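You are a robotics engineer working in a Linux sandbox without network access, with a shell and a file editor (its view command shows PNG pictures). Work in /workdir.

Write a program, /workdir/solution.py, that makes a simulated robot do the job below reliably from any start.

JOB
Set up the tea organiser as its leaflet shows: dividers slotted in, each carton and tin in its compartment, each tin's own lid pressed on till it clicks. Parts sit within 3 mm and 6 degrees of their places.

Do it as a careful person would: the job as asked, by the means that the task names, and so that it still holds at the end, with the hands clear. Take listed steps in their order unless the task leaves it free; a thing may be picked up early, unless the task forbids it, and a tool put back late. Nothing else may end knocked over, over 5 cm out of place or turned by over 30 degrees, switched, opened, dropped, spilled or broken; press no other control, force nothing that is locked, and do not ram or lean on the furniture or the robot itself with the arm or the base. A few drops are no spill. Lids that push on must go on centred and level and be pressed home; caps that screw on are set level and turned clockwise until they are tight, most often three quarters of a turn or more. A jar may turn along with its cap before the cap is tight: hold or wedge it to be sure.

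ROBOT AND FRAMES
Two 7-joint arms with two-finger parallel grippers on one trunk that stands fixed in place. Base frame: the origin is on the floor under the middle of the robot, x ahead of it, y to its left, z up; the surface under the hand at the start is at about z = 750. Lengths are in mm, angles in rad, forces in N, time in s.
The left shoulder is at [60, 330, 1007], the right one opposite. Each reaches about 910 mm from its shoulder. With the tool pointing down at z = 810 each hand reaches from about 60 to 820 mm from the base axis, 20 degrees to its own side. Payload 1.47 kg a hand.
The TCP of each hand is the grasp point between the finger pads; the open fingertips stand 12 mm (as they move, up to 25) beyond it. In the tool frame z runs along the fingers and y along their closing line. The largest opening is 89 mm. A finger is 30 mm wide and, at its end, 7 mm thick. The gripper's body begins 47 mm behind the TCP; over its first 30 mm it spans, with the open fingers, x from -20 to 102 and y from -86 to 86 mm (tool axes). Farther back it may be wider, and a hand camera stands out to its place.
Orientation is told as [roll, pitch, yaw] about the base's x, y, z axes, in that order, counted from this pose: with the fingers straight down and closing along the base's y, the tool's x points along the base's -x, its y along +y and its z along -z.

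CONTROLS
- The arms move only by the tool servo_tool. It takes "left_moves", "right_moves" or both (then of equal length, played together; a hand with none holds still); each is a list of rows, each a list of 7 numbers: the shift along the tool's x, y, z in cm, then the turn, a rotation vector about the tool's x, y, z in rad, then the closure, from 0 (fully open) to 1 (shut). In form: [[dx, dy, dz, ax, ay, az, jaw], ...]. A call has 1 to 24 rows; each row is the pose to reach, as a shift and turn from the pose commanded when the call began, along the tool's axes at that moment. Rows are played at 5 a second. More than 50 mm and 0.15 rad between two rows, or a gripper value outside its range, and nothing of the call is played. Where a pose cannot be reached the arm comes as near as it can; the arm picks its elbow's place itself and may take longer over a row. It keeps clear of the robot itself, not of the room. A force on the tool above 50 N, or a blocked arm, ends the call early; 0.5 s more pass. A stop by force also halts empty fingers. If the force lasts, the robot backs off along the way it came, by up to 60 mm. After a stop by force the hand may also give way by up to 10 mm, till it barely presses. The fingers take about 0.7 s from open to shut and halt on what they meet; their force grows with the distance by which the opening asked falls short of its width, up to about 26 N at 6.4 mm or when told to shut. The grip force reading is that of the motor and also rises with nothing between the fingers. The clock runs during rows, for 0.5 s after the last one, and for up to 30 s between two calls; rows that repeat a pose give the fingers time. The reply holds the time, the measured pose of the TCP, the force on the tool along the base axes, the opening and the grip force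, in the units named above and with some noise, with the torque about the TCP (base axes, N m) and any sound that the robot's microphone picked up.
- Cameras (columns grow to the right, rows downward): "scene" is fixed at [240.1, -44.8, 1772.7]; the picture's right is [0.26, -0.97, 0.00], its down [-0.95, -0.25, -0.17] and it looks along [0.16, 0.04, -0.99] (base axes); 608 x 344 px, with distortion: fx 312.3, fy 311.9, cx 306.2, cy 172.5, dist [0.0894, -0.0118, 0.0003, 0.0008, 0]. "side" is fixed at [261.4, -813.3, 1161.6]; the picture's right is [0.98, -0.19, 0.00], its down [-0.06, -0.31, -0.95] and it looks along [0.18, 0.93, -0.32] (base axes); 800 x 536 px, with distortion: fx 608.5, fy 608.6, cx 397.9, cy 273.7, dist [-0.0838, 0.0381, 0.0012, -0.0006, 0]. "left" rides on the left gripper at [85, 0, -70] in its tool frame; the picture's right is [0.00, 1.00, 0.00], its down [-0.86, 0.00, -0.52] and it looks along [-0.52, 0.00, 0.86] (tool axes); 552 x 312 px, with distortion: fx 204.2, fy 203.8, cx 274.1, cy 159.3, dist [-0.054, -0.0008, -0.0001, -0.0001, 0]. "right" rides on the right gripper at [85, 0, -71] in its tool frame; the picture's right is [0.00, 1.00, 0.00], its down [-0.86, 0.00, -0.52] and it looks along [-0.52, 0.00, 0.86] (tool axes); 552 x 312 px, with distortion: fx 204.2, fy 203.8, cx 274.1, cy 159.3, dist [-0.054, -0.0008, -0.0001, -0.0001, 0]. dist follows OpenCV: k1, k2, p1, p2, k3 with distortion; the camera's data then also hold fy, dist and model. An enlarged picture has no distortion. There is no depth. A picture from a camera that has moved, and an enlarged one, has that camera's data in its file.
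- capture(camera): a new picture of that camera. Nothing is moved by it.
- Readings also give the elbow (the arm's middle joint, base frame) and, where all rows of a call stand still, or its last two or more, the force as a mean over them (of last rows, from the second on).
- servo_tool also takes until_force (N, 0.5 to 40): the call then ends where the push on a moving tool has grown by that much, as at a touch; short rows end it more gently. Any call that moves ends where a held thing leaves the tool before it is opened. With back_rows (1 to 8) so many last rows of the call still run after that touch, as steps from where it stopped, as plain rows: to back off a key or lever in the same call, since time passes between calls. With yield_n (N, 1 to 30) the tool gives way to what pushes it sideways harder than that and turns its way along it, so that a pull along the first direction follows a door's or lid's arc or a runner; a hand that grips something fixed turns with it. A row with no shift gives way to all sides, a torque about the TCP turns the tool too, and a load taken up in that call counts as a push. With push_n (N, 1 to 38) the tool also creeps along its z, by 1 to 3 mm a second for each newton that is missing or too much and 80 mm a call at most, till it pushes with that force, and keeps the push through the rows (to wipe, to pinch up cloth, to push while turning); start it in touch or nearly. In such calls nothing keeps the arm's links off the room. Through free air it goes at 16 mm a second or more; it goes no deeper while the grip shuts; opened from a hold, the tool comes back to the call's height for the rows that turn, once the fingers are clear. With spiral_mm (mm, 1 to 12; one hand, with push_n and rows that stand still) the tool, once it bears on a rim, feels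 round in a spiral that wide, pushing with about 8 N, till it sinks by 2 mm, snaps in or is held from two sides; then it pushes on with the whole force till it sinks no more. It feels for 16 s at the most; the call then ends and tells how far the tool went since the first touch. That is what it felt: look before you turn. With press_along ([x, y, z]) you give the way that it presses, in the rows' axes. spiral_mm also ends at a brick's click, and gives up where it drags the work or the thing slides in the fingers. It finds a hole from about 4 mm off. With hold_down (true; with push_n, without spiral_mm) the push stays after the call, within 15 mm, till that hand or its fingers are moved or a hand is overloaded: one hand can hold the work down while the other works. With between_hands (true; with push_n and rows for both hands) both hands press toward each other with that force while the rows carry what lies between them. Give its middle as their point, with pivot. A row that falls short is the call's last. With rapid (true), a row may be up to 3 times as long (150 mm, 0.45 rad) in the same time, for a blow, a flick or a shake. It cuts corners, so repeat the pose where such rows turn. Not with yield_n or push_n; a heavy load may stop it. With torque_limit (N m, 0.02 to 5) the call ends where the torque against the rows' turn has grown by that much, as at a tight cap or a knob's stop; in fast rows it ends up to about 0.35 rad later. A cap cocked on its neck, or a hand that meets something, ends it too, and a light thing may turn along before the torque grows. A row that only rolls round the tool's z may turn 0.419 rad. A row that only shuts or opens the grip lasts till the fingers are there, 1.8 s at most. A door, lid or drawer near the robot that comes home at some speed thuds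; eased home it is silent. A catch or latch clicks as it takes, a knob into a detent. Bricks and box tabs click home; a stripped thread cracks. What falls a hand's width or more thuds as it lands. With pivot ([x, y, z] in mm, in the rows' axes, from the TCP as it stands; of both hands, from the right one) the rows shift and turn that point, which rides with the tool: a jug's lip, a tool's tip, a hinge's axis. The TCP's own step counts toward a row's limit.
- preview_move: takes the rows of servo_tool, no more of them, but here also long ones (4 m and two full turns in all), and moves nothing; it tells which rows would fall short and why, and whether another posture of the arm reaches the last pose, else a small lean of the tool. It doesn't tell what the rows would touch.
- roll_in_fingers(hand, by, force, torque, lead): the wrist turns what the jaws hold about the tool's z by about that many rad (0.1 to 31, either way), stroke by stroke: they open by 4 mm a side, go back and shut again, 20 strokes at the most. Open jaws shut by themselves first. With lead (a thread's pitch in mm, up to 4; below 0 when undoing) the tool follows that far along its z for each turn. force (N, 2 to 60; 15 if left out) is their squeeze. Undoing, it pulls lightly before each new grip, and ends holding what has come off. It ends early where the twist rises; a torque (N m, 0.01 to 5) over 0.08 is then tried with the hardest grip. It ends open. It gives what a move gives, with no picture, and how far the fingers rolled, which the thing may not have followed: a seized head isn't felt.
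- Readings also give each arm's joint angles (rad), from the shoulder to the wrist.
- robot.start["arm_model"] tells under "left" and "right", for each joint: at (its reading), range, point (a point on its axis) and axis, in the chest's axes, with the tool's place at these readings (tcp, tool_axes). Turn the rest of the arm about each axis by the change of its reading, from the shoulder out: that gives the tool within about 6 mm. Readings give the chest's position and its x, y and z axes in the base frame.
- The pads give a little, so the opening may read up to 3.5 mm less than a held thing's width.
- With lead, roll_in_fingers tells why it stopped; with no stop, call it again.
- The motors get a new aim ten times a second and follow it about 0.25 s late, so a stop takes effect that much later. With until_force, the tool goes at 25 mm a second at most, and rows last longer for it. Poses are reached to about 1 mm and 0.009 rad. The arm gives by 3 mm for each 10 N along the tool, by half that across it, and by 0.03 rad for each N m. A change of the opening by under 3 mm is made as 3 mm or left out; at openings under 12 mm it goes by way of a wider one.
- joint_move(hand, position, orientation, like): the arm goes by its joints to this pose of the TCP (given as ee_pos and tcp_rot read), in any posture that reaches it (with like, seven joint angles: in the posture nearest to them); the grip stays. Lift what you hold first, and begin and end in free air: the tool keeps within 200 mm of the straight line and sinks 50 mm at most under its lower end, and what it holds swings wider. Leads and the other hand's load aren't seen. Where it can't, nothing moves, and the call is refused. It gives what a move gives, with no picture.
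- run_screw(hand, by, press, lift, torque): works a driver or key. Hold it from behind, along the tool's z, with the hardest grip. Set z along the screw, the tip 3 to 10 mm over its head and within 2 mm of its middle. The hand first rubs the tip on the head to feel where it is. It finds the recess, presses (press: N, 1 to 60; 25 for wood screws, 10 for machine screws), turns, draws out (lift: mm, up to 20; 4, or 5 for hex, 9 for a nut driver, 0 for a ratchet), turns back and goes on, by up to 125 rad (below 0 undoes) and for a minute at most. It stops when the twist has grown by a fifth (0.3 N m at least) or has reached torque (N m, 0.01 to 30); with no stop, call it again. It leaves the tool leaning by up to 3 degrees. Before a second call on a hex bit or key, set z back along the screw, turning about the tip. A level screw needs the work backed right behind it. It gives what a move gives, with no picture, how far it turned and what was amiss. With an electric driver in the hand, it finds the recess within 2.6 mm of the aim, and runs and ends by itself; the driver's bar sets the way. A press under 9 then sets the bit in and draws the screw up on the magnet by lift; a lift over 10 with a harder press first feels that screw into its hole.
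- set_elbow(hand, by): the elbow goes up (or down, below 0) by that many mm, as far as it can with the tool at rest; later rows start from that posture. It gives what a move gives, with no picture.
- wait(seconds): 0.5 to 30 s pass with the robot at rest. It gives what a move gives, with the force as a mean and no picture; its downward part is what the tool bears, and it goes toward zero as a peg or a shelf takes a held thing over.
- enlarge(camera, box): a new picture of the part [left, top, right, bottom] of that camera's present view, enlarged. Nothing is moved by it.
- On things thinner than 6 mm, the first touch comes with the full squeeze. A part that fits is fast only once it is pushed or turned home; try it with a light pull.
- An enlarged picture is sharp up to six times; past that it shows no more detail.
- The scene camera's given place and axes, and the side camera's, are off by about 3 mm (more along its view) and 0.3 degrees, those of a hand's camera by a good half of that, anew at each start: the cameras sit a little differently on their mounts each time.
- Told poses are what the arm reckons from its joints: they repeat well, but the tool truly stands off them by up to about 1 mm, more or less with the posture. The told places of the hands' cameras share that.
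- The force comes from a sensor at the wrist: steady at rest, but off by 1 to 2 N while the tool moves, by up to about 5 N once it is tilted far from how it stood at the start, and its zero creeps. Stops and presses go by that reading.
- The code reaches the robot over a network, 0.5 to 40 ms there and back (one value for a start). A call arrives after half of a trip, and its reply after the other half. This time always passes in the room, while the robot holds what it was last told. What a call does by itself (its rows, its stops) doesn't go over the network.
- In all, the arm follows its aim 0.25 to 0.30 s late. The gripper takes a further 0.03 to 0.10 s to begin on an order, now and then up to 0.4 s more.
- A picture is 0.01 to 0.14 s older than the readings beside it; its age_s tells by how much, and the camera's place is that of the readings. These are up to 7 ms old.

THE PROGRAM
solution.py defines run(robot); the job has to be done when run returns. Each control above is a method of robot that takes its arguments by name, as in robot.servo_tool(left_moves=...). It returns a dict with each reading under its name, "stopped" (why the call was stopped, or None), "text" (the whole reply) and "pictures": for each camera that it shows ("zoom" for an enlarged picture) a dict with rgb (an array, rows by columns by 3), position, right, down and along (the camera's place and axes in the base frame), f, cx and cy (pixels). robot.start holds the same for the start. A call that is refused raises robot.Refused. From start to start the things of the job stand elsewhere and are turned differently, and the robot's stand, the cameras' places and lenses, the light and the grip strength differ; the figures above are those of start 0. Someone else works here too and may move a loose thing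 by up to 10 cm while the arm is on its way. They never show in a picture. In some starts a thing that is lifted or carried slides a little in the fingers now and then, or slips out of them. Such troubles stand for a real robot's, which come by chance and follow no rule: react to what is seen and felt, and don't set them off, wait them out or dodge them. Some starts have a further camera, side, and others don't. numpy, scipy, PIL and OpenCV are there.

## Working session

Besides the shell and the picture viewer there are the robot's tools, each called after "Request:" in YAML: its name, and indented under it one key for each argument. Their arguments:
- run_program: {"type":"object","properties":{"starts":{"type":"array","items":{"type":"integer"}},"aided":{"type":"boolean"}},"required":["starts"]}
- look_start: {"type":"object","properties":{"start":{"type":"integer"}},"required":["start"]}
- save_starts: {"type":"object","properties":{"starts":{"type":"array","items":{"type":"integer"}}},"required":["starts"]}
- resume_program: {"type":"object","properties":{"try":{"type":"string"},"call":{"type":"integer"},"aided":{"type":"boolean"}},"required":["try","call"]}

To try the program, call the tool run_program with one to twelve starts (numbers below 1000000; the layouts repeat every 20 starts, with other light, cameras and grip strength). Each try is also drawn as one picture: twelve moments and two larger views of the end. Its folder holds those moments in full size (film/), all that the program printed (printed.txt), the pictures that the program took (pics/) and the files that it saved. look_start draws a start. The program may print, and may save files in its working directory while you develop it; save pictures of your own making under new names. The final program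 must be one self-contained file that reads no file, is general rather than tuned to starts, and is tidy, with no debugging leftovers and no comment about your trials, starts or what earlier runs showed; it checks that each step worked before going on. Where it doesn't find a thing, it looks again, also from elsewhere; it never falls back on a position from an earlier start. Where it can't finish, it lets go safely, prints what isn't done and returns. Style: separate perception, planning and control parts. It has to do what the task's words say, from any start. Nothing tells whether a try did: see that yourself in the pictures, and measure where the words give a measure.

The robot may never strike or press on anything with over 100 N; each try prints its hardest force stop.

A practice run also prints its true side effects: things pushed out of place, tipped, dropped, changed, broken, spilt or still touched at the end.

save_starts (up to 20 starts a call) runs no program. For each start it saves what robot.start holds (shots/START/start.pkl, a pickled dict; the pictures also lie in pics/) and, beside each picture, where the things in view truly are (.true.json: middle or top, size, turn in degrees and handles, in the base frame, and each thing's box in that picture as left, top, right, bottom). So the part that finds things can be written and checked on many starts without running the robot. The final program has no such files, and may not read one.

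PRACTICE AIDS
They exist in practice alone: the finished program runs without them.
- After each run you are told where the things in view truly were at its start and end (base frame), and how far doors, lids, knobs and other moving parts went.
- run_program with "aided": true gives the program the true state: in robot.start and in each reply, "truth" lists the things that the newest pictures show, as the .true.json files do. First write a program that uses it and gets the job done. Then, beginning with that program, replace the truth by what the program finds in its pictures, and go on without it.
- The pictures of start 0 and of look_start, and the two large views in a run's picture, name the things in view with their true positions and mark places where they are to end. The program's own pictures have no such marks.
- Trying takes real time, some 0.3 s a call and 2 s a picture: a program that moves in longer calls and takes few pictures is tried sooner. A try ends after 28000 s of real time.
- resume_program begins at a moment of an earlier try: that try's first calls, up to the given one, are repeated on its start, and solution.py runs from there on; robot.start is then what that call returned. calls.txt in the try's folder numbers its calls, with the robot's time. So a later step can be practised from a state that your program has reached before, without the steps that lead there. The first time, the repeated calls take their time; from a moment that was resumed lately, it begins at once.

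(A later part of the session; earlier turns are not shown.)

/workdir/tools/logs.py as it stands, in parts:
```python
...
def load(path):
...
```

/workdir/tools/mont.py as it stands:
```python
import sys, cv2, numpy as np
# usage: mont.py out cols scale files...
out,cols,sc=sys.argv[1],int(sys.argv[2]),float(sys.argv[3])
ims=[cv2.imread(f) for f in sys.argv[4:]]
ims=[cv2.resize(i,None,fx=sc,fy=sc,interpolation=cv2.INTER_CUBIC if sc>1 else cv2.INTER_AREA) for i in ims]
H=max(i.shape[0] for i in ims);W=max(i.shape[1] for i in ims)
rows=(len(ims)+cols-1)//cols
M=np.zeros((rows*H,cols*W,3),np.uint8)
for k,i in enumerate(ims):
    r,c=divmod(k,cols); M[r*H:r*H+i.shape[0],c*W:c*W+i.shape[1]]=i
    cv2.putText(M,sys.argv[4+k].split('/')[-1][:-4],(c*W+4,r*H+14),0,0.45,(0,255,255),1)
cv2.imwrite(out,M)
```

Request:
run_program:
  starts: [153,154,155,156,157,158]

```text
start 153: the program ran to its end; ended at 735 s after 458 calls; force stops 0; side effects: none; picture: runs/105_start153/film.png
truly, at the start (base frame, mm): tea organiser middle [448.0, -8.0, 771.0], turned 94.0 degrees; long divider middle [329.0, 48.0, 772.0], turned -81.0 degrees; short divider middle [260.0, 37.0, 772.0], turned -81.0 degrees; short divider middle [295.0, 43.0, 772.0], turned -81.0 degrees; red tea tin middle [379.0, -184.0, 783.0], turned -84.0 degrees; green tea tin middle [254.0, -122.0, 783.0], turned -93.0 degrees; blue tea tin middle [471.0, -187.0, 783.0], turned -93.0 degrees; sugar carton middle [539.0, 190.0, 794.0], turned -107.0 degrees; stirrer carton middle [589.0, 103.0, 806.0], turned -64.0 degrees; sweetener carton middle [425.0, 170.0, 784.0], turned -20.0 degrees; red tin lid middle [588.0, -155.0, 755.0], turned -4.0 degrees; green tin lid middle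 [579.0, -248.0, 755.0], turned 110.0 degrees; blue tin lid middle [584.0, -14.0, 755.0], turned 66.0 degrees; medium paper cup middle [453.0, 315.0, 789.0], turned -70.0 degrees; small paper cup middle [560.0, 290.0, 780.0], turned 98.0 degrees; large paper cup middle [293.0, 340.0, 796.0], turned -43.0 degrees
truly, at the end (base frame, mm): tea organiser middle [448.0, -8.0, 771.0], turned 94.0 degrees; long divider middle [448.0, -8.0, 774.0], turned -86.0 degrees; short divider middle [446.0, 24.0, 774.0], turned 4.0 degrees; short divider middle [451.0, -41.0, 774.0], turned 4.0 degrees; red tea tin middle [486.0, -70.0, 789.0], turned 94.0 degrees; green tea tin middle [480.0, -5.0, 789.0], turned 94.0 degrees; blue tea tin middle [475.0, 59.0, 789.0], turned 95.0 degrees; sugar carton middle [421.0, -75.0, 800.0], turned -176.0 degrees; stirrer carton middle [416.0, -11.0, 812.0], turned -86.0 degrees; sweetener carton middle [411.0, 54.0, 790.0], turned 5.0 degrees; red tin lid middle [486.0, -70.0, 819.0], turned 6.0 degrees; green tin lid middle [480.0, -5.0, 819.0], turned 138.0 degrees; blue tin lid middle [475.0, 59.0, 821.0], turned 77.0 degrees; medium paper cup middle [413.0, 410.0, 789.0], turned -43.0 degrees; small paper cup middle [288.0, 460.0, 780.0], turned -43.0 degrees; large paper cup middle [293.0, 340.0, 796.0], turned -43.0 degrees

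start 154: the program ran to its end; ended at 996 s after 617 calls; force stops 0; side effects: none; picture: runs/105_start154/film.png
truly, at the start (base frame, mm): tea organiser middle [553.0, 50.0, 771.0], turned -90.0 degrees; long divider middle [409.0, 51.0, 772.0], turned -98.0 degrees; short divider middle [340.0, 61.0, 772.0], turned -98.0 degrees; short divider middle [374.0, 56.0, 772.0], turned -98.0 degrees; red tea tin middle [462.0, -110.0, 783.0], turned -59.0 degrees; green tea tin middle [363.0, -199.0, 783.0], turned -85.0 degrees; blue tea tin middle [369.0, -106.0, 783.0], turned -90.0 degrees; sugar carton middle [486.0, 247.0, 794.0], turned 121.0 degrees; stirrer carton middle [575.0, 203.0, 806.0], turned -161.0 degrees; sweetener carton middle [374.0, 254.0, 784.0], turned -49.0 degrees; red tin lid middle [643.0, -140.0, 755.0], turned -21.0 degrees; green tin lid middle [675.0, 114.0, 755.0], turned -91.0 degrees; blue tin lid middle [686.0, 212.0, 755.0], turned 134.0 degrees; large paper cup middle [393.0, 390.0, 796.0], turned -43.0 degrees; divider stand middle [374.0, 56.0, 757.0], turned -98.0 degrees; medium paper cup middle [553.0, 365.0, 789.0], turned -70.0 degrees
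truly, at the end (base frame, mm): tea organiser middle [554.0, 50.0, 771.0], turned -90.0 degrees; long divider middle [554.0, 50.0, 774.0], turned -90.0 degrees; short divider middle [554.0, 17.0, 774.0], turned 0.0 degrees; short divider middle [555.0, 82.0, 774.0], turned 0.0 degrees; red tea tin middle [522.0, 114.0, 789.0], turned -92.0 degrees; green tea tin middle [522.0, 49.0, 789.0], turned -89.0 degrees; blue tea tin middle [521.0, -14.0, 789.0], turned -90.0 degrees; sugar carton middle [587.0, 115.0, 800.0], turned 91.0 degrees; stirrer carton middle [587.0, 48.0, 812.0], turned -179.0 degrees; sweetener carton middle [587.0, -15.0, 790.0], turned -90.0 degrees; red tin lid middle [522.0, 114.0, 821.0], turned 2.0 degrees; green tin lid middle [522.0, 49.0, 819.0], turned -99.0 degrees; blue tin lid middle [521.0, -14.0, 819.0], turned -175.0 degrees; large paper cup middle [393.0, 390.0, 796.0], turned -43.0 degrees; small paper cup middle [388.0, 510.0, 780.0], turned -43.0 degrees; medium paper cup middle [513.0, 460.0, 789.0], turned -43.0 degrees
truly, parts that move: pizza box right front ear turns from 90 (shut) to 0 (open) degrees: -0 at the start, -0 to -0 on the way, -0 at the end

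start 155: the program ran to its end; ended at 943 s after 564 calls; force stops 0; side effects: none; picture: runs/105_start155/film.png
truly, at the start (base frame, mm): tea organiser middle [445.0, 10.0, 771.0], turned -94.0 degrees; long divider middle [312.0, 55.0, 772.0], turned -80.0 degrees; short divider middle [243.0, 43.0, 772.0], turned -80.0 degrees; short divider middle [277.0, 49.0, 772.0], turned -80.0 degrees; red tea tin middle [377.0, -198.0, 783.0], turned -31.0 degrees; green tea tin middle [286.0, -114.0, 783.0], turned 36.0 degrees; blue tea tin middle [494.0, -172.0, 783.0], turned -31.0 degrees; sugar carton middle [411.0, 199.0, 794.0], turned 74.0 degrees; stirrer carton middle [589.0, 166.0, 806.0], turned 35.0 degrees; sweetener carton middle [327.0, 216.0, 784.0], turned -75.0 degrees; red tin lid middle [579.0, -118.0, 755.0], turned -107.0 degrees; green tin lid middle [597.0, -201.0, 755.0], turned -103.0 degrees; blue tin lid middle [606.0, 70.0, 755.0], turned 2.0 degrees; medium paper cup middle [453.0, 315.0, 789.0], turned -70.0 degrees; large paper cup middle [293.0, 340.0, 796.0], turned -43.0 degrees; small paper cup middle [560.0, 290.0, 780.0], turned 98.0 degrees
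truly, at the end (base frame, mm): tea organiser middle [445.0, 10.0, 771.0], turned -94.0 degrees; long divider middle [445.0, 10.0, 774.0], turned -94.0 degrees; short divider middle [444.0, -23.0, 774.0], turned -4.0 degrees; short divider middle [448.0, 43.0, 774.0], turned -4.0 degrees; red tea tin middle [417.0, 78.0, 789.0], turned -94.0 degrees; green tea tin middle [413.0, 13.0, 789.0], turned -93.0 degrees; blue tea tin middle [409.0, -53.0, 789.0], turned -94.0 degrees; sugar carton middle [482.0, 73.0, 800.0], turned 87.0 degrees; stirrer carton middle [479.0, 6.0, 812.0], turned -4.0 degrees; sweetener carton middle [473.0, -58.0, 790.0], turned -94.0 degrees; red tin lid middle [417.0, 78.0, 819.0], turned -80.0 degrees; green tin lid middle [413.0, 13.0, 819.0], turned -50.0 degrees; blue tin lid middle [409.0, -53.0, 819.0], turned -17.0 degrees; medium paper cup middle [413.0, 410.0, 789.0], turned -43.0 degrees; small paper cup middle [288.0, 460.0, 780.0], turned -43.0 degrees; large paper cup middle [293.0, 340.0, 796.0], turned -43.0 degrees

start 156: the program ran to its end; ended at 726 s after 475 calls; force stops 0; side effects: none; picture: runs/105_start156/film.png
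truly, at the start (base frame, mm): tea organiser middle [455.0, -57.0, 771.0], turned -85.0 degrees; long divider middle [304.0, -18.0, 772.0], turned -93.0 degrees; short divider middle [234.0, -14.0, 772.0], turned -93.0 degrees; short divider middle [269.0, -16.0, 772.0], turned -93.0 degrees; red tea tin middle [356.0, -234.0, 783.0], turned 11.0 degrees; green tea tin middle [268.0, -254.0, 783.0], turned 177.0 degrees; blue tea tin middle [474.0, -230.0, 783.0], turned 25.0 degrees; sugar carton middle [404.0, 165.0, 794.0], turned -173.0 degrees; stirrer carton middle [608.0, 72.0, 806.0], turned -18.0 degrees; sweetener carton middle [309.0, 180.0, 784.0], turned -168.0 degrees; red tin lid middle [586.0, -166.0, 755.0], turned -78.0 degrees; green tin lid middle [610.0, -15.0, 755.0], turned -21.0 degrees; blue tin lid middle [521.0, 144.0, 755.0], turned 171.0 degrees; large paper cup middle [293.0, 290.0, 796.0], turned -43.0 degrees; medium paper cup middle [453.0, 265.0, 789.0], turned -70.0 degrees; medium paper cup middle [413.0, 360.0, 789.0], turned -43.0 degrees
truly, at the end (base frame, mm): tea organiser middle [455.0, -57.0, 771.0], turned -85.0 degrees; long divider middle [455.0, -57.0, 774.0], turned -85.0 degrees; short divider middle [457.0, -89.0, 774.0], turned -175.0 degrees; short divider middle [453.0, -24.0, 774.0], turned -175.0 degrees; red tea tin middle [417.0, 6.0, 789.0], turned -85.0 degrees; green tea tin middle [422.0, -60.0, 789.0], turned -86.0 degrees; blue tea tin middle [427.0, -123.0, 789.0], turned -85.0 degrees; sugar carton middle [481.0, 11.0, 800.0], turned -175.0 degrees; stirrer carton middle [488.0, -55.0, 812.0], turned 4.0 degrees; sweetener carton middle [492.0, -119.0, 790.0], turned -175.0 degrees; red tin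 lid middle [417.0, 6.0, 819.0], turned -50.0 degrees; green tin lid middle [422.0, -60.0, 819.0], turned -8.0 degrees; blue tin lid middle [427.0, -123.0, 819.0], turned 124.0 degrees; small paper cup middle [288.0, 410.0, 780.0], turned -43.0 degrees; medium paper cup middle [413.0, 360.0, 789.0], turned -43.0 degrees; large paper cup middle [293.0, 545.0, 783.0], turned 47.0 degrees

start 157: the program ran to its end; ended at 695 s after 455 calls; force stops 0; side effects: none; picture: runs/105_start157/film.png
truly, at the start (base frame, mm): tea organiser middle [502.0, -65.0, 771.0], turned -89.0 degrees; long divider middle [369.0, -82.0, 772.0], turned -78.0 degrees; short divider middle [301.0, -96.0, 772.0], turned -78.0 degrees; short divider middle [335.0, -89.0, 772.0], turned -78.0 degrees; red tea tin middle [406.0, -231.0, 783.0], turned 85.0 degrees; green tea tin middle [299.0, -234.0, 783.0], turned -96.0 degrees; blue tea tin middle [509.0, -249.0, 783.0], turned 25.0 degrees; sugar carton middle [407.0, 92.0, 794.0], turned -180.0 degrees; stirrer carton middle [521.0, 129.0, 806.0], turned 53.0 degrees; sweetener carton middle [323.0, 182.0, 784.0], turned 97.0 degrees; red tin lid middle [635.0, -127.0, 755.0], turned -135.0 degrees; green tin lid middle [630.0, -228.0, 755.0], turned 166.0 degrees; blue tin lid middle [630.0, -32.0, 755.0], turned -88.0 degrees; large paper cup middle [343.0, 290.0, 796.0], turned -43.0 degrees; medium paper cup middle [503.0, 265.0, 789.0], turned -70.0 degrees; medium paper cup middle [463.0, 360.0, 789.0], turned -43.0 degrees
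truly, at the end (base frame, mm): tea organiser middle [502.0, -65.0, 771.0], turned -89.0 degrees; long divider middle [502.0, -65.0, 774.0], turned -89.0 degrees; short divider middle [503.0, -98.0, 774.0], turned -179.0 degrees; short divider middle [502.0, -33.0, 774.0], turned 1.0 degrees; red tea tin middle [470.0, -1.0, 789.0], turned -89.0 degrees; green tea tin middle [469.0, -67.0, 789.0], turned -90.0 degrees; blue tea tin middle [470.0, -131.0, 789.0], turned -89.0 degrees; sugar carton middle [533.0, 0.0, 800.0], turned -179.0 degrees; stirrer carton middle [535.0, -66.0, 812.0], turned 1.0 degrees; sweetener carton middle [536.0, -130.0, 790.0], turned 90.0 degrees; red tin lid middle [470.0, -1.0, 819.0], turned -119.0 degrees; green tin lid middle [469.0, -67.0, 819.0], turned -170.0 degrees; blue tin lid middle [470.0, -131.0, 819.0], turned -11.0 degrees; small paper cup middle [338.0, 410.0, 780.0], turned -43.0 degrees; large paper cup middle [343.0, 545.0, 783.0], turned 47.0 degrees; large paper cup middle [343.0, 290.0, 796.0], turned -43.0 degrees

start 158: the program ran to its end; ended at 2254 s after 906 calls; force stops 0; side effects: tea tin red on the floor; picture: runs/105_start158/film.png
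truly, at the start (base frame, mm): tea organiser middle [482.0, -43.0, 771.0], turned -83.0 degrees; long divider middle [361.0, -24.0, 772.0], turned -89.0 degrees; short divider middle [291.0, -25.0, 772.0], turned -89.0 degrees; short divider middle [326.0, -25.0, 772.0], turned -89.0 degrees; red tea tin middle [308.0, -191.0, 783.0], turned 107.0 degrees; green tea tin middle [339.0, -272.0, 783.0], turned -8.0 degrees; blue tea tin middle [583.0, -225.0, 783.0], turned 35.0 degrees; sugar carton middle [451.0, 121.0, 794.0], turned -88.0 degrees; stirrer carton middle [555.0, 139.0, 806.0], turned -130.0 degrees; sweetener carton middle [313.0, 168.0, 784.0], turned 112.0 degrees; red tin lid middle [629.0, -137.0, 755.0], turned -107.0 degrees; green tin lid middle [462.0, -254.0, 755.0], turned -65.0 degrees; blue tin lid middle [623.0, -21.0, 755.0], turned -3.0 degrees; large paper cup middle [343.0, 290.0, 796.0], turned -43.0 degrees; medium paper cup middle [503.0, 265.0, 789.0], turned -70.0 degrees; small paper cup middle [610.0, 240.0, 780.0], turned 98.0 degrees
truly, at the end (base frame, mm): tea organiser middle [482.0, -43.0, 771.0], turned -83.0 degrees; long divider middle [483.0, -43.0, 774.0], turned -83.0 degrees; short divider middle [486.0, -75.0, 774.0], turned -173.0 degrees; short divider middle [479.0, -11.0, 774.0], turned -173.0 degrees; red tea tin middle [273.0, 29.0, 26.0], turned -17.0 degrees; green tea tin middle [450.0, -47.0, 789.0], turned -83.0 degrees; blue tea tin middle [583.0, -225.0, 783.0], turned 35.0 degrees; sugar carton middle [506.0, 25.0, 800.0], turned -82.0 degrees; stirrer carton middle [515.0, -40.0, 812.0], turned -174.0 degrees; sweetener carton middle [522.0, -106.0, 790.0], turned 97.0 degrees; red tin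 lid middle [629.0, -137.0, 755.0], turned -107.0 degrees; green tin lid middle [462.0, -254.0, 755.0], turned -65.0 degrees; blue tin lid middle [623.0, -21.0, 755.0], turned -3.0 degrees; small paper cup middle [338.0, 410.0, 780.0], turned -43.0 degrees; large paper cup middle [343.0, 545.0, 783.0], turned 47.0 degrees; large paper cup middle [343.0, 290.0, 796.0], turned -43.0 degrees
Stopped (red tin: it was not found). Not done: red tin, blue tin, green lid, red lid, blue lid.
```

```bash
cd /workdir && cmp solution.py /tmp/solution_final_v22.py && ls runs/105_start158 runs/105_start158/film && wc -l runs/105_start158/calls.txt && cat runs/105_start158/printed.txt
```

```text
runs/105_start158:
calls.txt
film
film.png
pics
printed.txt
solution.py

runs/105_start158/film:
00_0s.png
01_54s.png
02_123s.png
03_196s.png
04_308s.png
05_477s.png
06_788s.png
07_978s.png
08_1225s.png
09_1535s.png
10_1904s.png
11_2254s.png
906 runs/105_start158/calls.txt
Stopped (red tin: it was not found). Not done: red tin, blue tin, green lid, red lid, blue lid.
```

View /workdir/runs/105_start158/film.png

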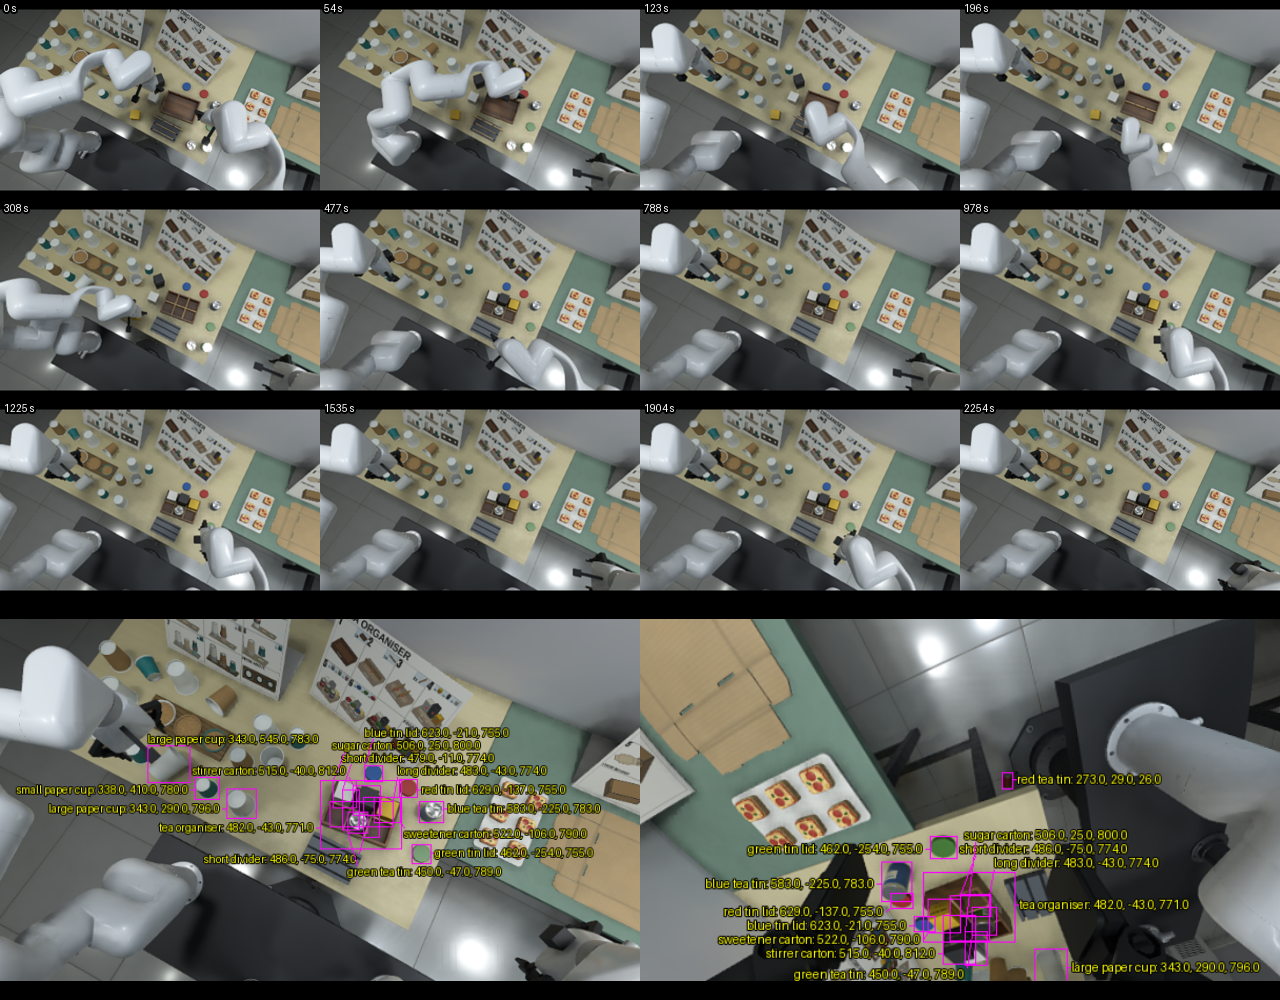

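```bash
cd /workdir && awk '$2>425 && $2<500' runs/105_start158/calls.txt | tr '\n' ';' | cut -c1-2500; ls runs/105_start158/pics | awk -F_ '$1>300 && $1<380' | grep png | tr '\n' ' '
```

```text
287 429.2 s servo_tool;288 431.5 s servo_tool;289 431.5 s enlarge;290 431.6 s enlarge;291 432.9 s servo_tool;292 436.9 s servo_tool;293 436.9 s enlarge;294 437.3 s enlarge;295 439.4 s servo_tool;296 442.0 s servo_tool;297 443.1 s servo_tool;298 444.4 s servo_tool;299 445.6 s servo_tool;300 445.6 s enlarge;301 445.8 s enlarge;302 447.6 s servo_tool;303 449.8 s joint_move;304 451.1 s servo_tool;305 451.1 s enlarge;306 452.9 s joint_move;307 452.9 s enlarge;308 454.2 s servo_tool;309 458.8 s servo_tool;310 458.8 s enlarge;311 460.5 s servo_tool;312 462.1 s servo_tool;313 465.0 s servo_tool;314 466.4 s servo_tool;315 467.7 s servo_tool;316 469.0 s servo_tool;317 471.2 s joint_move;318 471.2 s enlarge;319 474.5 s joint_move;320 474.5 s enlarge;321 477.1 s joint_move;322 477.1 s enlarge;323 485.5 s servo_tool;324 489.7 s joint_move;325 489.7 s enlarge;326 494.9 s joint_move;327 494.9 s capture;
302_zoom.png 303_zoom.png 306_zoom.png 308_zoom.png 310_zoom.png 316_zoom.png 318_zoom.png 321_zoom.png 327_zoom.png 328_zoom.png 331_zoom.png 332_zoom.png 338_zoom.png 339_zoom.png 343_zoom.png 346_zoom.png 349_zoom.png 357_zoom.png 359_zoom.png 362_zoom.png 365_zoom.png 367_right.png 369_right.png 373_left.png 375_left.png 
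```

```bash
cd /workdir && P=runs/105_start158/pics; python3 tools/mont.py /tmp/m.png 3 0.8 $P/316_zoom.png $P/318_zoom.png $P/321_zoom.png $P/327_zoom.png $P/328_zoom.png $P/331_zoom.png $P/332_zoom.png $P/338_zoom.png $P/339_zoom.png $P/343_zoom.png $P/346_zoom.png $P/349_zoom.png $P/357_zoom.png $P/359_zoom.png $P/362_zoom.png; for n in 343 346 349 357 359 362; do python3 -c "
import json;d=json.load(open('$P/${n}_zoom.json'));print($n,{k:d[k] for k in d if k in('position','along','f')})"; done
```

```text
343 {'position': [366.2, -252.1, 1019.4], 'along': [-0.3637, 0.3664, -0.8565], 'f': 634.1}
346 {'position': [388.1, -219.4, 1019.8], 'along': [-0.4839, 0.1783, -0.8567], 'f': 638.1}
349 {'position': [387.4, -219.8, 919.3], 'along': [-0.4847, 0.178, -0.8564], 'f': 406.1}
357 {'position': [306.6, -298.1, 1039.5], 'along': [0.057, 0.5136, -0.8562], 'f': 268.4}
359 {'position': [427.2, -90.3, 1039.0], 'along': [-0.4332, -0.2834, -0.8556], 'f': 232.4}
362 {'position': [188.0, -116.1, 1039.2], 'along': [0.4916, -0.1552, -0.8569], 'f': 238.9}
```

View /tmp/m.png

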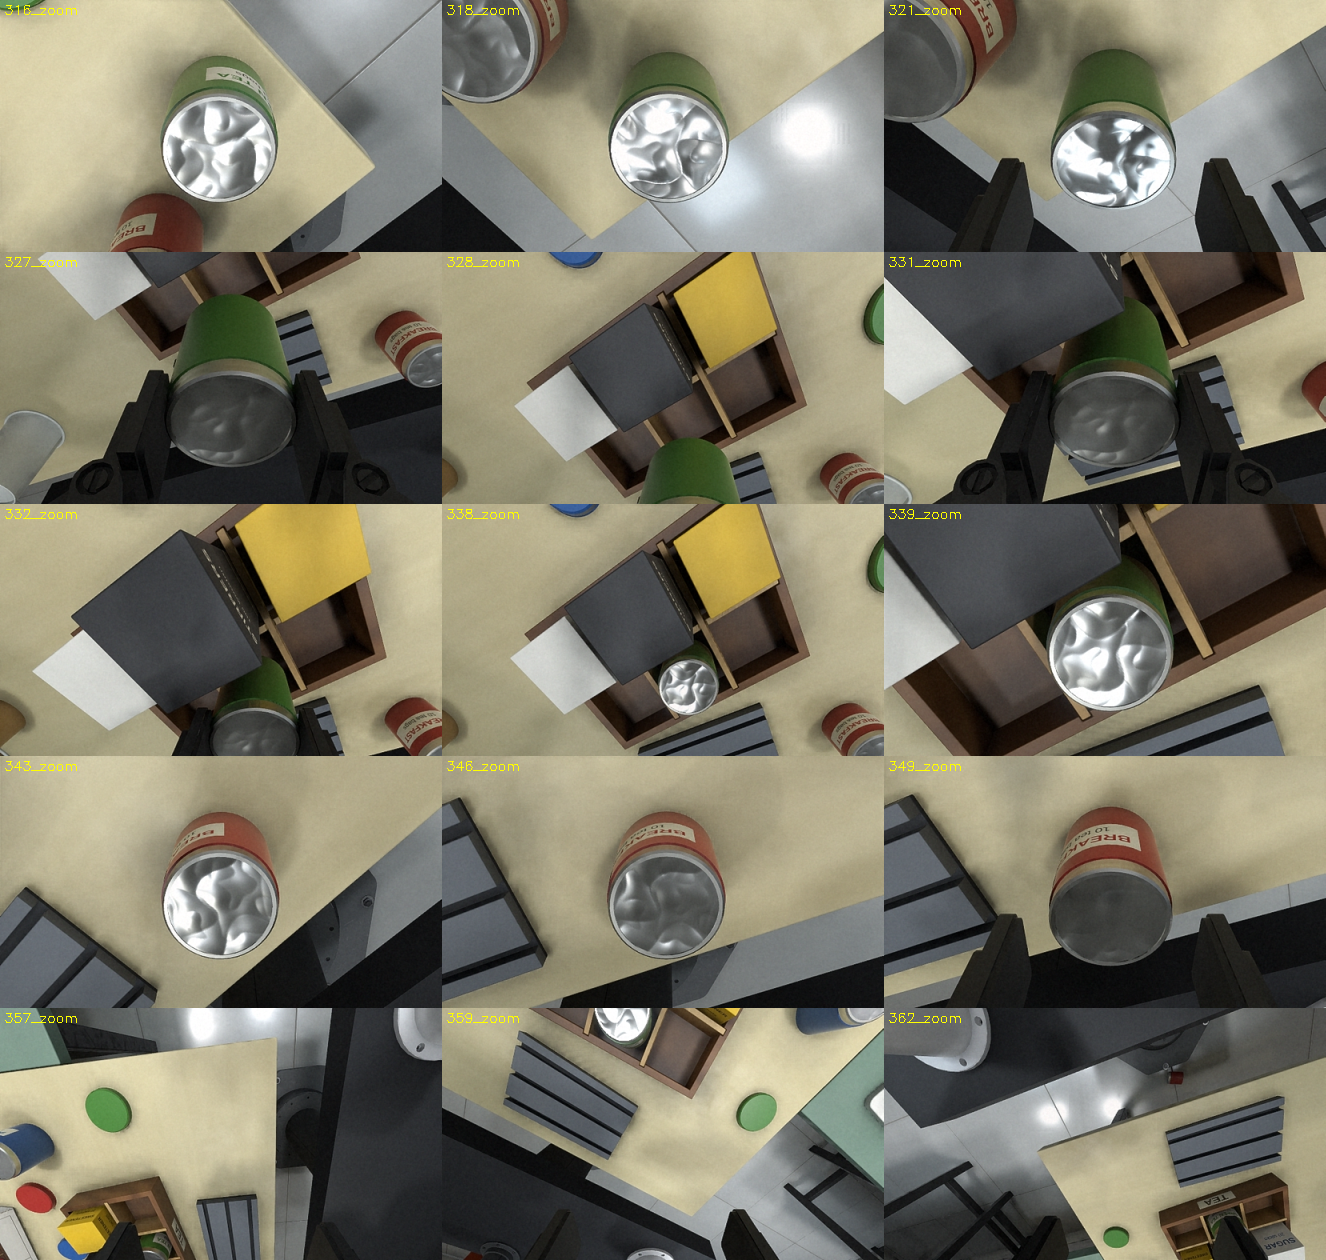

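```bash
cd /workdir && cat > solution.py <<'E'
import numpy as np
def run(robot):
    s=robot.start
    print(s['text'][:900])
    def show(r):
        print(r.get('clock'),[ (t['centre'],t.get('tilt'),t.get('yaw')) for t in r.get('truth') or [] if 'red tea' in t['name']])
    show(s)
    for k in range(8):
        r=robot.capture(camera='right');show(r)
        if k in (0,): show(robot.capture(camera='scene'))
        robot.wait(seconds=0.5)
E
```

```text
(no output)
```

Request:
resume_program:
  try: "105_start158"
  call: 313
  aided: true

```text
start 158: the program ran to its end; ended at 473 s after 17 calls; force stops 0; side effects: tea tin red on the floor; picture: runs/106_start158/film.png
truly, at the start (base frame, mm): tea organiser middle [482.0, -43.0, 771.0], turned -83.0 degrees; long divider middle [361.0, -24.0, 772.0], turned -89.0 degrees; short divider middle [291.0, -25.0, 772.0], turned -89.0 degrees; short divider middle [326.0, -25.0, 772.0], turned -89.0 degrees; red tea tin middle [308.0, -191.0, 783.0], turned 107.0 degrees; green tea tin middle [339.0, -272.0, 783.0], turned -8.0 degrees; blue tea tin middle [583.0, -225.0, 783.0], turned 35.0 degrees; sugar carton middle [451.0, 121.0, 794.0], turned -88.0 degrees; stirrer carton middle [555.0, 139.0, 806.0], turned -130.0 degrees; sweetener carton middle [313.0, 168.0, 784.0], turned 112.0 degrees; red tin lid middle [629.0, -137.0, 755.0], turned -107.0 degrees; green tin lid middle [462.0, -254.0, 755.0], turned -65.0 degrees; blue tin lid middle [623.0, -21.0, 755.0], turned -3.0 degrees; large paper cup middle [343.0, 290.0, 796.0], turned -43.0 degrees; medium paper cup middle [503.0, 265.0, 789.0], turned -70.0 degrees; small paper cup middle [610.0, 240.0, 780.0],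 turned 98.0 degrees
truly, at the end (base frame, mm): tea organiser middle [482.0, -43.0, 771.0], turned -83.0 degrees; long divider middle [483.0, -43.0, 774.0], turned -83.0 degrees; short divider middle [486.0, -75.0, 774.0], turned -173.0 degrees; short divider middle [479.0, -11.0, 774.0], turned -173.0 degrees; red tea tin middle [299.0, 59.0, 26.0], turned -13.0 degrees; green tea tin middle [450.0, -47.0, 789.0], turned -83.0 degrees; blue tea tin middle [583.0, -225.0, 783.0], turned 35.0 degrees; sugar carton middle [506.0, 25.0, 800.0], turned -82.0 degrees; stirrer carton middle [515.0, -40.0, 812.0], turned -174.0 degrees; sweetener carton middle [522.0, -106.0, 790.0], turned 97.0 degrees; red tin lid middle [629.0, -137.0, 755.0], turned -107.0 degrees; green tin lid middle [462.0, -254.0, 755.0], turned -65.0 degrees; blue tin lid middle [623.0, -21.0, 755.0], turned -3.0 degrees; divider stand middle [326.0, -25.0, 757.0], turned -89.0 degrees; small paper cup middle [338.0, 410.0, 780.0], turned -43.0 degrees; large paper cup middle [343.0, 545.0, 783.0], turned 47.0 degrees
clock: 465.0
left_ee_pos: [340.0, 470.0, 1060.5]
left_tcp_rot: [0.0, 0.0, -0.579]
left_contact_force: [0.1, 0.0, -0.3]
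left_moment: [0.0, 0.03, 0.0]
left_grip_width: 88.8
left_grip_force: 0.1
left_joint angles: [-0.421, -0.567, -0.033, 2.29, -0.017, 1.419, 2.117]
left_elbow: [-43.9, 285.0, 1282.1]
right_ee_pos: [314.1, -164.4, 841.8]
right_tcp_rot: [0.002, -0.001, 3.138]
right_contact_force: [0.8, -0.7, 0.1]
right_moment: [0.11, 0.12, 0.0]
right_grip_width: 8.4
right_grip_force: 3.6
right_joint angles: [-1.396, 0.881, 1.941, 2.717, -0.946, 1.091, 1.3]
right_elbow: [145.0, -531.9, 1208.0]
right joints allow a turn about the tool's z of: [2.269, -4.538]
chest position: [-0.0, -0.2, 1007.1]
chest axes: [[1.0, -0.0001, 0.0], [0.0001, 1.0, -0.0001], [0.0, 0.0001, 1.0]]
stopped in row 11 (right hand): the held thing left the tool; the commanded pose is now the measured one
465.0 [([217.0, -159.0, 758.0], 141, 43.0)]
None [([214.0, -159.0, 752.0], 146, 43.0)]
None [([202.0, -160.0, 730.0], 158, 43.0)]
None [([314.0, 60.0, 28.0], 93, 75.0)]
None [([299.0, 59.0, 26.0], 90, -13.0)]
None [([299.0, 59.0, 26.0], 90, -13.0)]
None [([299.0, 59.0, 26.0], 90, -13.0)]
None [([299.0, 59.0, 26.0], 90, -13.0)]
None [([299.0, 59.0, 26.0], 90, -13.0)]
None [([299.0, 59.0, 26.0], 90, -13.0)]
```

```bash
cd /workdir && cp /tmp/solution_final_v22.py solution.py && cat tools/slips.py; echo ------; cat tools/x_debug.py; echo -----; cat tools/x_press3.py; echo -----; cat tools/x_press4.py; echo ----; cat tools/x_drop.py
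```

```text
import glob,re,sys,numpy as np
kind=sys.argv[1];seen=set()
for p in sorted(glob.glob('/workdir/runs/*/trace.txt')):
    L=open(p).read().split('\n')
    for i,l in enumerate(L):
        m=re.search(r'MOVE FAILED (.*) it slipped',l)
        if not m or kind not in m.group(1): continue
        sv=[x for x in L[max(0,i-40):i] if re.match(r'\d+ t\d+    [sj] ',x)]
        if not sv or 'harness' in sv[-1]: continue
        pos=lambda x:np.array(re.search(r'\[([^\]]*)\]',x.split('}')[-1]).group(1).split(','),float)
        tk=[j for j in range(max(0,i-90),i) if ' take ' in L[j]]
        st=pos([x for x in L[:tk[-1]] if re.match(r'\d+ t\d+    [sj] ',x)][-1]) if tk else np.zeros(3)
        dt=int(sv[-1].split()[1][1:])-int(L[tk[-1]].split()[1][1:]) if tk else -1
        rf=[x for x in L[i:i+160] if 'REFIND '+m.group(1) in x and 'true' in x]
        e=pos(sv[-1]);t=re.search(r'true \[([^\]]*)\] (\S+) (\S+)',rf[0]) if rf else None
        end=np.array(t.group(1).split(','),float) if t else None
        print(p.split('/')[-2],m.group(1),'from',st.round(),'dt',dt,'rise %.0f run %.0f'%(e[2]-st[2],np.linalg.norm((e-st)[:2])),'->',*((end,'tilt',t.group(3),'away %.0f'%np.linalg.norm((end-e)[:2])) if t else ['?']))
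------
import pickle, traceback, sys, time as _time
np.set_printoptions(precision=2,suppress=True,linewidth=200)
LOG=[];TRACE=[];CTX={'n':0}
def tr(*a): TRACE.append('%d t%.0f '%(CTX['n'],CTX.get('clock',0))+' '.join(str(x) for x in a))
def ps(p): return None if p is None else '(%.1f %.1f %.1f|%.1f t%.1f)'%(*p.p,np.degrees(p.yaw),np.degrees(np.arccos(np.clip(p.R[2,2],-1,1))))
def fmt(x):
    if isinstance(x,Pose): return ps(x)
    if isinstance(x,Part): return x.name+str(ps(x.pose))
    if isinstance(x,Fit): return 'fit%s s%.2f n%d'%(ps(x.pose),x.support,x.count)
    if isinstance(x,Plan): return 'plan %s w%.0f gap %.1f grip%s dir%s'%('RL'[x.arm.side>0],x.width,x.gap,ps(x.grip),x.grip.R[:,2])
    if isinstance(x,Hand): return x.name
    if isinstance(x,(float,np.floating)): return '%.2f'%x
    if isinstance(x,tuple): return ' '.join(fmt(y) for y in x)
    if isinstance(x,(bool,np.bool_,str,int,type(None),np.ndarray)): return str(x)
    return ''
def spy(owner,name):
    f=owner[name] if isinstance(owner,dict) else getattr(owner,name)
    def g(*a,**k):
        try: r=f(*a,**k)
        except Setback as e: tr(name,*[fmt(x) for x in a if isinstance(x,(Part,Hand))],'SETBACK',e);raise
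        tr(name,*[fmt(x) for x in a if isinstance(x,(Part,Hand))],'->',fmt(r));return r
    if isinstance(owner,dict): owner[name]=g
    else: setattr(owner,name,staticmethod(g) if isinstance(vars(owner)[name],staticmethod) else g)
class Proxy:
    def __init__(s,r): s.r=r;s.start=r.start;s.Refused=r.Refused
    def __getattr__(s,n):
        def g(**k):
            fake=n=='servo_tool' and CTX.get('drop') and CTX['drop'](k)
            try: r=getattr(s.r,n)(**k)
            except s.Refused as e: tr('SETBACK refused',n,k.get('position'),str(e)[:200]);raise
            if fake: r['stopped']='(harness) the held thing left the tool'
            CTX['n']+=1;CTX['clock']=r.get('clock',0);CTX['truth']=r.get('truth',CTX.get('truth'))
            if n=='wait': tr('   wait',*[r[h+k] for h in('left','right') for k in('_contact_force','_moment')])
            if n in('servo_tool','joint_move'):
                h=k.get('hand') or ('left' if 'left_moves' in k else 'right');t=r['text'];i=t.lower().find('heard')
                tr('  ',n[0],h[0],len(k.get(h+'_moves',[])),{a:b for a,b in k.items() if a[-5:]!='moves' and n[0]=='s'} or '',r[h+'_ee_pos'],r[h+'_tcp_rot'],'w',r[h+'_grip_width'],'F',r[h+'_contact_force'],r[h+'_moment'],'q',np.round(r[h+'_joint angles'],1)[[0,1,2,6]],'OUT' if 'out of reach' in t else '',(r['stopped'] or '')[:110],t[i:i+90].split('\n')[0] if i>=0 else '')
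                CTX.setdefault('texts',{})[CTX['n']]=t
            return r
        return g
_View=View.__init__
def _vi(s,*a,**k):
    _View(s,*a,**k);s.call=CTX['n'];s.hand=None;s.tag='';LOG.append(s)
    if len(LOG)>12: LOG[-12]._cache={}
    if len(LOG)>45: LOG[-45].rgb=LOG[-45].rgb.astype(np.uint8);LOG[-45]._cache={}
View.__init__=_vi
_look=Hand.look
def _lk(s,*a,**k):
    v=_look(s,*a,**k);v.hand=s.name;v.tool=s.pose;v.tag=sys._getframe(1).f_code.co_name;v.truth=CTX.get('truth');v.load=s.load and (s.load.p,s.load.R);return v
Hand.look=_lk
def dump():
    out=[]
    for v in LOG:
        d=dict(v.__dict__);d.update(rgb=v.rgb.astype(np.uint8),told=(v.told.p,v.told.R),camera=(v.camera.p,v.camera.R),_cache={},blockers=[(b.normals,b.offsets) for b in v.blockers])
        if 'tool' in d:d['tool']=(v.tool.p,v.tool.R)
        out.append(d)
    pickle.dump((out,CTX.get('truth0')),open('log.pkl','wb'));pickle.dump(CTX.get('texts'),open('texts.pkl','wb'));pickle.dump(CTX.get('cases'),open('cases.pkl','wb'))
    open('trace.txt','w').write('\n'.join(TRACE)+'\n')
for n in ('sight','find','find_front'): spy(Scene,n)
spy(Hand,'lift_free')
for n in [k for k in vars(Job) if k[0]!='_' and k not in('hand_for','hand_of','other','hand_near','loaded_hand','overview','seat_pose','sighted_seat_pose','next_move','measure_load','finish','work')]: spy(Job,n)
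for n in ('locate_held','calibrate','read_label','plan_move','plan_rescue','plan_set_down','plan_handover'): spy(globals(),n)
_steer=Hand.steer
def _st(hand,misfit,*a):
    def m():
        e=misfit();tr('   misfit',e*[1,1,1,1e3,1e3,1e3]);return e
    return _steer(hand,m,*a)
Hand.steer=_st
_nm=Job.next_move
def nm(s,part):
    try: return _nm(s,part)
    except Setback as e: tr('MOVE FAILED',part.name,e);raise
Job.next_move=nm
_rf=Scene.refind
def rf(s,part,views,area,**k):
    pk=lambda p:p and (p.p,p.R)
    case=dict(calls=[v.call for v in views],part=part.name,area=area,poses={q.name:pk(q.pose) for q in s.parts},holders={q.name:q.holder and q.holder.name for q in s.parts},table=(s.table.normals,s.table.offsets),clutter=s.clutter,truth=CTX.get('truth'))
    t0=_time.process_time();r=_rf(s,part,views,area,**k);c=part.pose@part.shape.middle;t=truth_of(part,c)
    tr('REFIND',fmt(part),r,'in',part.holder and part.holder.name,'%.0fs'%(_time.process_time()-t0),*(['err',(c-t['centre']).round(1),'true',t['centre'],t.get('yaw'),t.get('tilt')] if t else []))
    case['found']=pk(part.pose) if r else None;CTX.setdefault('cases',[]).append(case);return r
Scene.refind=rf
def truth_of(part,near):
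    words=part.name.split();ts=[t for t in CTX.get('truth') or [] if (part.kind=='divider' and ' '.join(words[-2:]) in t['name']) or (part.kind!='divider' and words[0] in t['name'] and t['name'].endswith(words[-1]))]
    return min(ts,key=lambda t:np.linalg.norm(t['centre']-near)) if ts else None
_ml=Job.measure_load
def ml(hand):
    part=hand.part;before=hand.load;r=_ml(hand);c=hand.pose@hand.load@part.shape.middle;t=truth_of(part,c)
    tr('   LOAD',part.name,'change',(before.twist_to(hand.load)*[1,1,1,57,57,57]).round(1),*(['err',(c-t['centre']).round(1),'tilt',t['tilt'],round(np.degrees((hand.pose@hand.load).tilt),1)] if t else []));return r
Job.measure_load=staticmethod(ml)
def grade(T):
    o=[t for t in T if t['name']=='tea organiser'][0];O=Pose.level(*o['centre'][:2],0,np.radians(o['yaw'])).inverse();out=[];worst=[0,0]
    want={'long divider':(0,0,774,0,180),'short divider':(32.5,0,774,90,180),'sugar carton':(-65,32.5,800,0,90),'stirrer carton':(0,32.5,812,0,90),'sweetener carton':(65,32.5,790,0,90)}
    for c,x in(('red',-65),('green',0),('blue',65)): want[c+' tea tin']=(x,-32.5,789,0,360);want[c+' tin lid']=(x,-32.5,819,0,1e-6)
    for t in T:
        if t['name'] in want:
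            *p,yaw,per=want[t['name']];q=O@t['centre']
            if t['name'][:5]=='short': q[0]=abs(q[0])
            d=np.linalg.norm(q-p);a=max(abs(wrap(t['yaw']-o['yaw']-yaw,per)),t['tilt']);worst=np.maximum(worst,(d,a));out.append(t['name'])
            if d>2.2 or a>3.5 or abs(q-p)[2]>1.1: print('OFF',t['name'],(q-p).round(1),a)
    print('GRADE n',len(out),'worst %.1f mm %.0f deg'%tuple(worst))
_ck=Job.check
def ck(s,hand,part):
    _ck(s,hand,part);T=CTX.get('truth') or [];o=[t for t in T if t['name']=='tea organiser'];t=truth_of(part,part.pose.p)
    if o and t:
        O=Pose.level(*o[0]['centre'][:2],0,np.radians(o[0]['yaw'])).inverse();m=(s.scene.organiser.pose.inverse()@part.pose).p[:2]
        pl=(s.scene.organiser.pose.inverse()@part.home.pose@part.place).p[:2]
        tr('CHECK',part.name,part.kind,'seen',(m-pl).round(1),'true',((O@t['centre'])[:2]-pl).round(1),'doubt',part.doubted)
Job.check=ck
_run=run
def run(robot):
    CTX['truth0']=robot.start.get('truth');t=_time.time()
    try:
        _run(Proxy(robot))
        if CTX['truth0']: grade(robot.capture(camera='scene')['truth'])
    except Exception: print(traceback.format_exc()[-400:])
    finally: dump();print(*[x[:130].replace('MOVE FAILED ','') for x in TRACE if 'FAILED' in x][:5],sep='\n');print('calls',CTX['n'],'setbacks',sum('FAILED' in x for x in TRACE),'real %.0f'%(_time.time()-t))
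-----
np.set_printoptions(precision=2,suppress=True,linewidth=200)
def run(robot):
    name='left' if robot.start['left_grip_width']<5 else 'right'
    robot.start.setdefault('pictures',{})
    if name not in robot.start['pictures']: robot.start['pictures'][name]=robot.capture(camera=name)['pictures'][name]
    h=Hand(robot,name);h.opening=0
    def show(t):
        T=robot.capture(camera='scene')['truth']
        print(t,h.pose.p,h.wrench[:3],'SNAP' if h.clicked else '',[(t['centre'],t['foot_top_z'],t['tilt']) for t in T if 'red t' in t['name']]);h.clicked=False
    show('start')
    outward = turn(UP * h.arm.bearing(h.aim.p))[:, 0]
    a=h.aim;b=a.shifted(-18*(UP+0.3*outward))
    print(h.follow([b,b,b],500));show('pressed')
    h.follow([a,a],500);show('back')
    h.rise(HIGH);show('up')
-----
np.set_printoptions(precision=2,suppress=True,linewidth=200)
def run(robot):
    name='left' if robot.start['left_grip_width']<5 else 'right'
    robot.start.setdefault('pictures',{})
    if name not in robot.start['pictures']: robot.start['pictures'][name]=robot.capture(camera=name)['pictures'][name]
    h=Hand(robot,name);h.opening=0
    def show(t):
        T=robot.capture(camera='scene')['truth']
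        print(t,h.pose.p,h.wrench[:3],'SNAP' if h.clicked else '',[(t['centre'],t['foot_top_z'],t['tilt']) for t in T if 'red t' in t['name']]);h.clicked=False
    import json
    f='/tmp/press_queue.json';q=json.load(open(f));speed,up,side=q.pop(0);json.dump(q,open(f,'w'))
    outward = turn(UP * h.arm.bearing(h.aim.p))[:, 0]
    if up or side: h.move(h.aim.shifted(8*UP+np.array([side,0,0])));h.lower(h.aim.p[2]-8+up,10,3.0)
    a=h.aim
    if speed<30: h.follow([a.shifted(-45*(UP+0.3*outward))],speed,until_force=30)
    else:
        b=a.shifted(-22*(UP+0.3*outward));h.follow([b,b,b],500);show('pressed');h.follow([a,a],500)
    show(f'{speed} {up} {side}')
----
# practice harness: opens the fingers during the first carry of a part
DROP_KINDS={'divider':0.8,'carton':0,'tin':0,'lid':0};DROPPED=set()
_carry=Hand.carry
def _cr(s,goal,scene):
    rng=CTX.setdefault('rng',np.random.default_rng(int(abs(s.robot.start['left_ee_pos'][0])*1000+abs(s.robot.start['pictures']['scene']['position'][0])*77)))
    part=s.part
    if part.name not in DROPPED:
        DROPPED.add(part.name)
        if rng.random()<DROP_KINDS[part.kind]:
            at=int(rng.integers(5,20))
            def drop(k):
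                key=s.name+'_moves';rows=k[key];i=min(at,len(rows)-3)
                c=float(np.clip(1-(s.width+14)/89,0,1))
                k[key]=rows[:i]+[r[:6]+[c] for r in rows[i:i+3]]
                CTX['drop']=None;tr('DROP',part.name,'row',i);return True
            CTX['drop']=drop
    return _carry(s,goal,scene)
Hand.carry=_cr
```

```bash
cd /workdir && python3 tools/slips.py 2>&1 | tail -80
```

```text
Traceback (most recent call last):
  File "/workdir/tools/slips.py", line 2, in <module>
    kind=sys.argv[1];seen=set()
         ~~~~~~~~^^^
IndexError: list index out of range
```

```bash
cd /workdir && python3 tools/slips.py " tin" 2>&1 | cut -c1-170; echo; python3 tools/slips.py carton | cut -c1-170; echo;  python3 tools/slips.py " lid" | cut -c1-170; ls runs/*/trace.txt | wc -l
```

```text
027_start0 red tin from [ 447. -200.  822.] dt 2 rise 56 run 0 -> [ 485. -190.  776.] tilt 90 away 39
027_start1 green tin from [ 362. -163.  822.] dt 2 rise 60 run 0 -> [ 358. -182.  783.] tilt 0 away 19
027_start1 green tin from [ 358. -182.  822.] dt 3 rise 63 run 60 -> [ 381. -173.  783.] tilt 0 away 40
027_start1 red tin from [ 472. -200.  822.] dt 3 rise 62 run 33 -> [ 426. -562.   26.] tilt 90 away 397
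028_start23 green tin from [ 263. -174.  823.] dt 2 rise 62 run 13 -> [ 242. -231.  776.] tilt 90 away 73
030_start25 green tin from [ 260. -206.  822.] dt 3 rise 62 run 75 -> [ 208. -208.  776.] tilt 90 away 114
030_start25 green tin from [ 213. -222.  790.] dt 2 rise 65 run 0 -> [ 144. -258.  766.] tilt 90 away 78
034_start12 green tin from [ 314. -187.  823.] dt 2 rise 61 run 5 -> [ 313. -187.  783.] tilt 0 away 6
034_start12 blue tin from [ 430. -251.  822.] dt 1 rise 50 run 0 -> [ 422. -244.  783.] tilt 0 away 10
034_start43 green tin from [ 262. -175.  823.] dt 1 rise 56 run 1 -> [ 279. -205.  776.] tilt 90 away 35
041_start68 green tin from [325. -88. 823.] dt 4 rise 61 run 88 -> [ 560. -235.  776.] tilt 90 away 288
076_start82 red tin from [ 480. -159.  822.] dt 5 rise 94 run 100 -> [ 427. -197.  781.] tilt 78 away 151
076_start82 red tin from [ 446. -164.  822.] dt 2 rise 62 run 58 -> [ 453. -132.  783.] tilt 0 away 25
080_start136 green tin from [ 268. -254.  823.] dt 6 rise 37 run 170 -> [ 332. -177.  776.] tilt 89 away 83
081_start137 blue tin from [ 509. -248.  822.] dt 5 rise 61 run 70 -> [ 389. -231.  776.] tilt 90 away 79

029_start30 sugar carton from [646. 257. 838.] dt 2 rise 78 run 0 -> [652. 258. 794.] tilt 0 away 6
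040_start58 sugar carton from [452. 122. 836.] dt 2 rise 63 run 22 -> [452. 121. 794.] tilt 0 away 22
045_start79 stirrer carton from [473.  99. 862.] dt 3 rise 69 run 79 -> [502.  54. 806.] tilt 0 away 26
076_start82 sweetener carton from [390. 188. 817.] dt 2 rise 62 run 41 -> [398. 176. 784.] tilt 0 away 27
081_start137 sweetener carton from [323. 183. 817.] dt 8 rise 62 run 287 -> [403. -60. 792.] tilt 21 away 32

023_start9 blue lid from [ 598. -185.  775.] dt 4 rise 94 run 99 -> [ 478. -344.  755.] tilt 180 away 196
028_start30 red lid from [634. 143. 778.] dt 16 rise 135 run 162 -> [642. 100. 761.] tilt 166 away 168
028_start31 red lid from [720.  -6. 778.] dt 5 rise 138 run 121 -> [743.  89. 755.] tilt 180 away 128
033_start43 green lid from [421.   7. 840.] dt 4 rise 71 run 2 -> [417.   7. 819.] tilt 0 away 2
039_start58 red lid from [414. 116. 779.] dt 4 rise 173 run 1 -> [385. 165. 777.] tilt 89 away 57
046_start82 green lid from [ 410. -248.  775.] dt 3 rise 62 run 96 -> [ 416. -179.  755.] tilt 0 away 32
046_start84 red lid from [610. 122. 775.] dt 2 rise 93 run 29 -> [590. 114. 755.] tilt 0 away 10
051_start86 red lid from [654.  42. 775.] dt 2 rise 122 run 34 -> [622.   0. 755.] tilt 180 away 38
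063_start121 blue lid from [690.  43. 776.] dt 2 rise 84 run 23 -> [665.  24. 755.] tilt 0 away 9
102_start149 green lid from [ 573. -302.  774.] dt 13 rise 107 run 294 -> [421. -50. 821.] tilt 0 away 1
102_start149 green lid from [422. -50. 840.] dt 11 rise 27 run 0 -> ?
135
```

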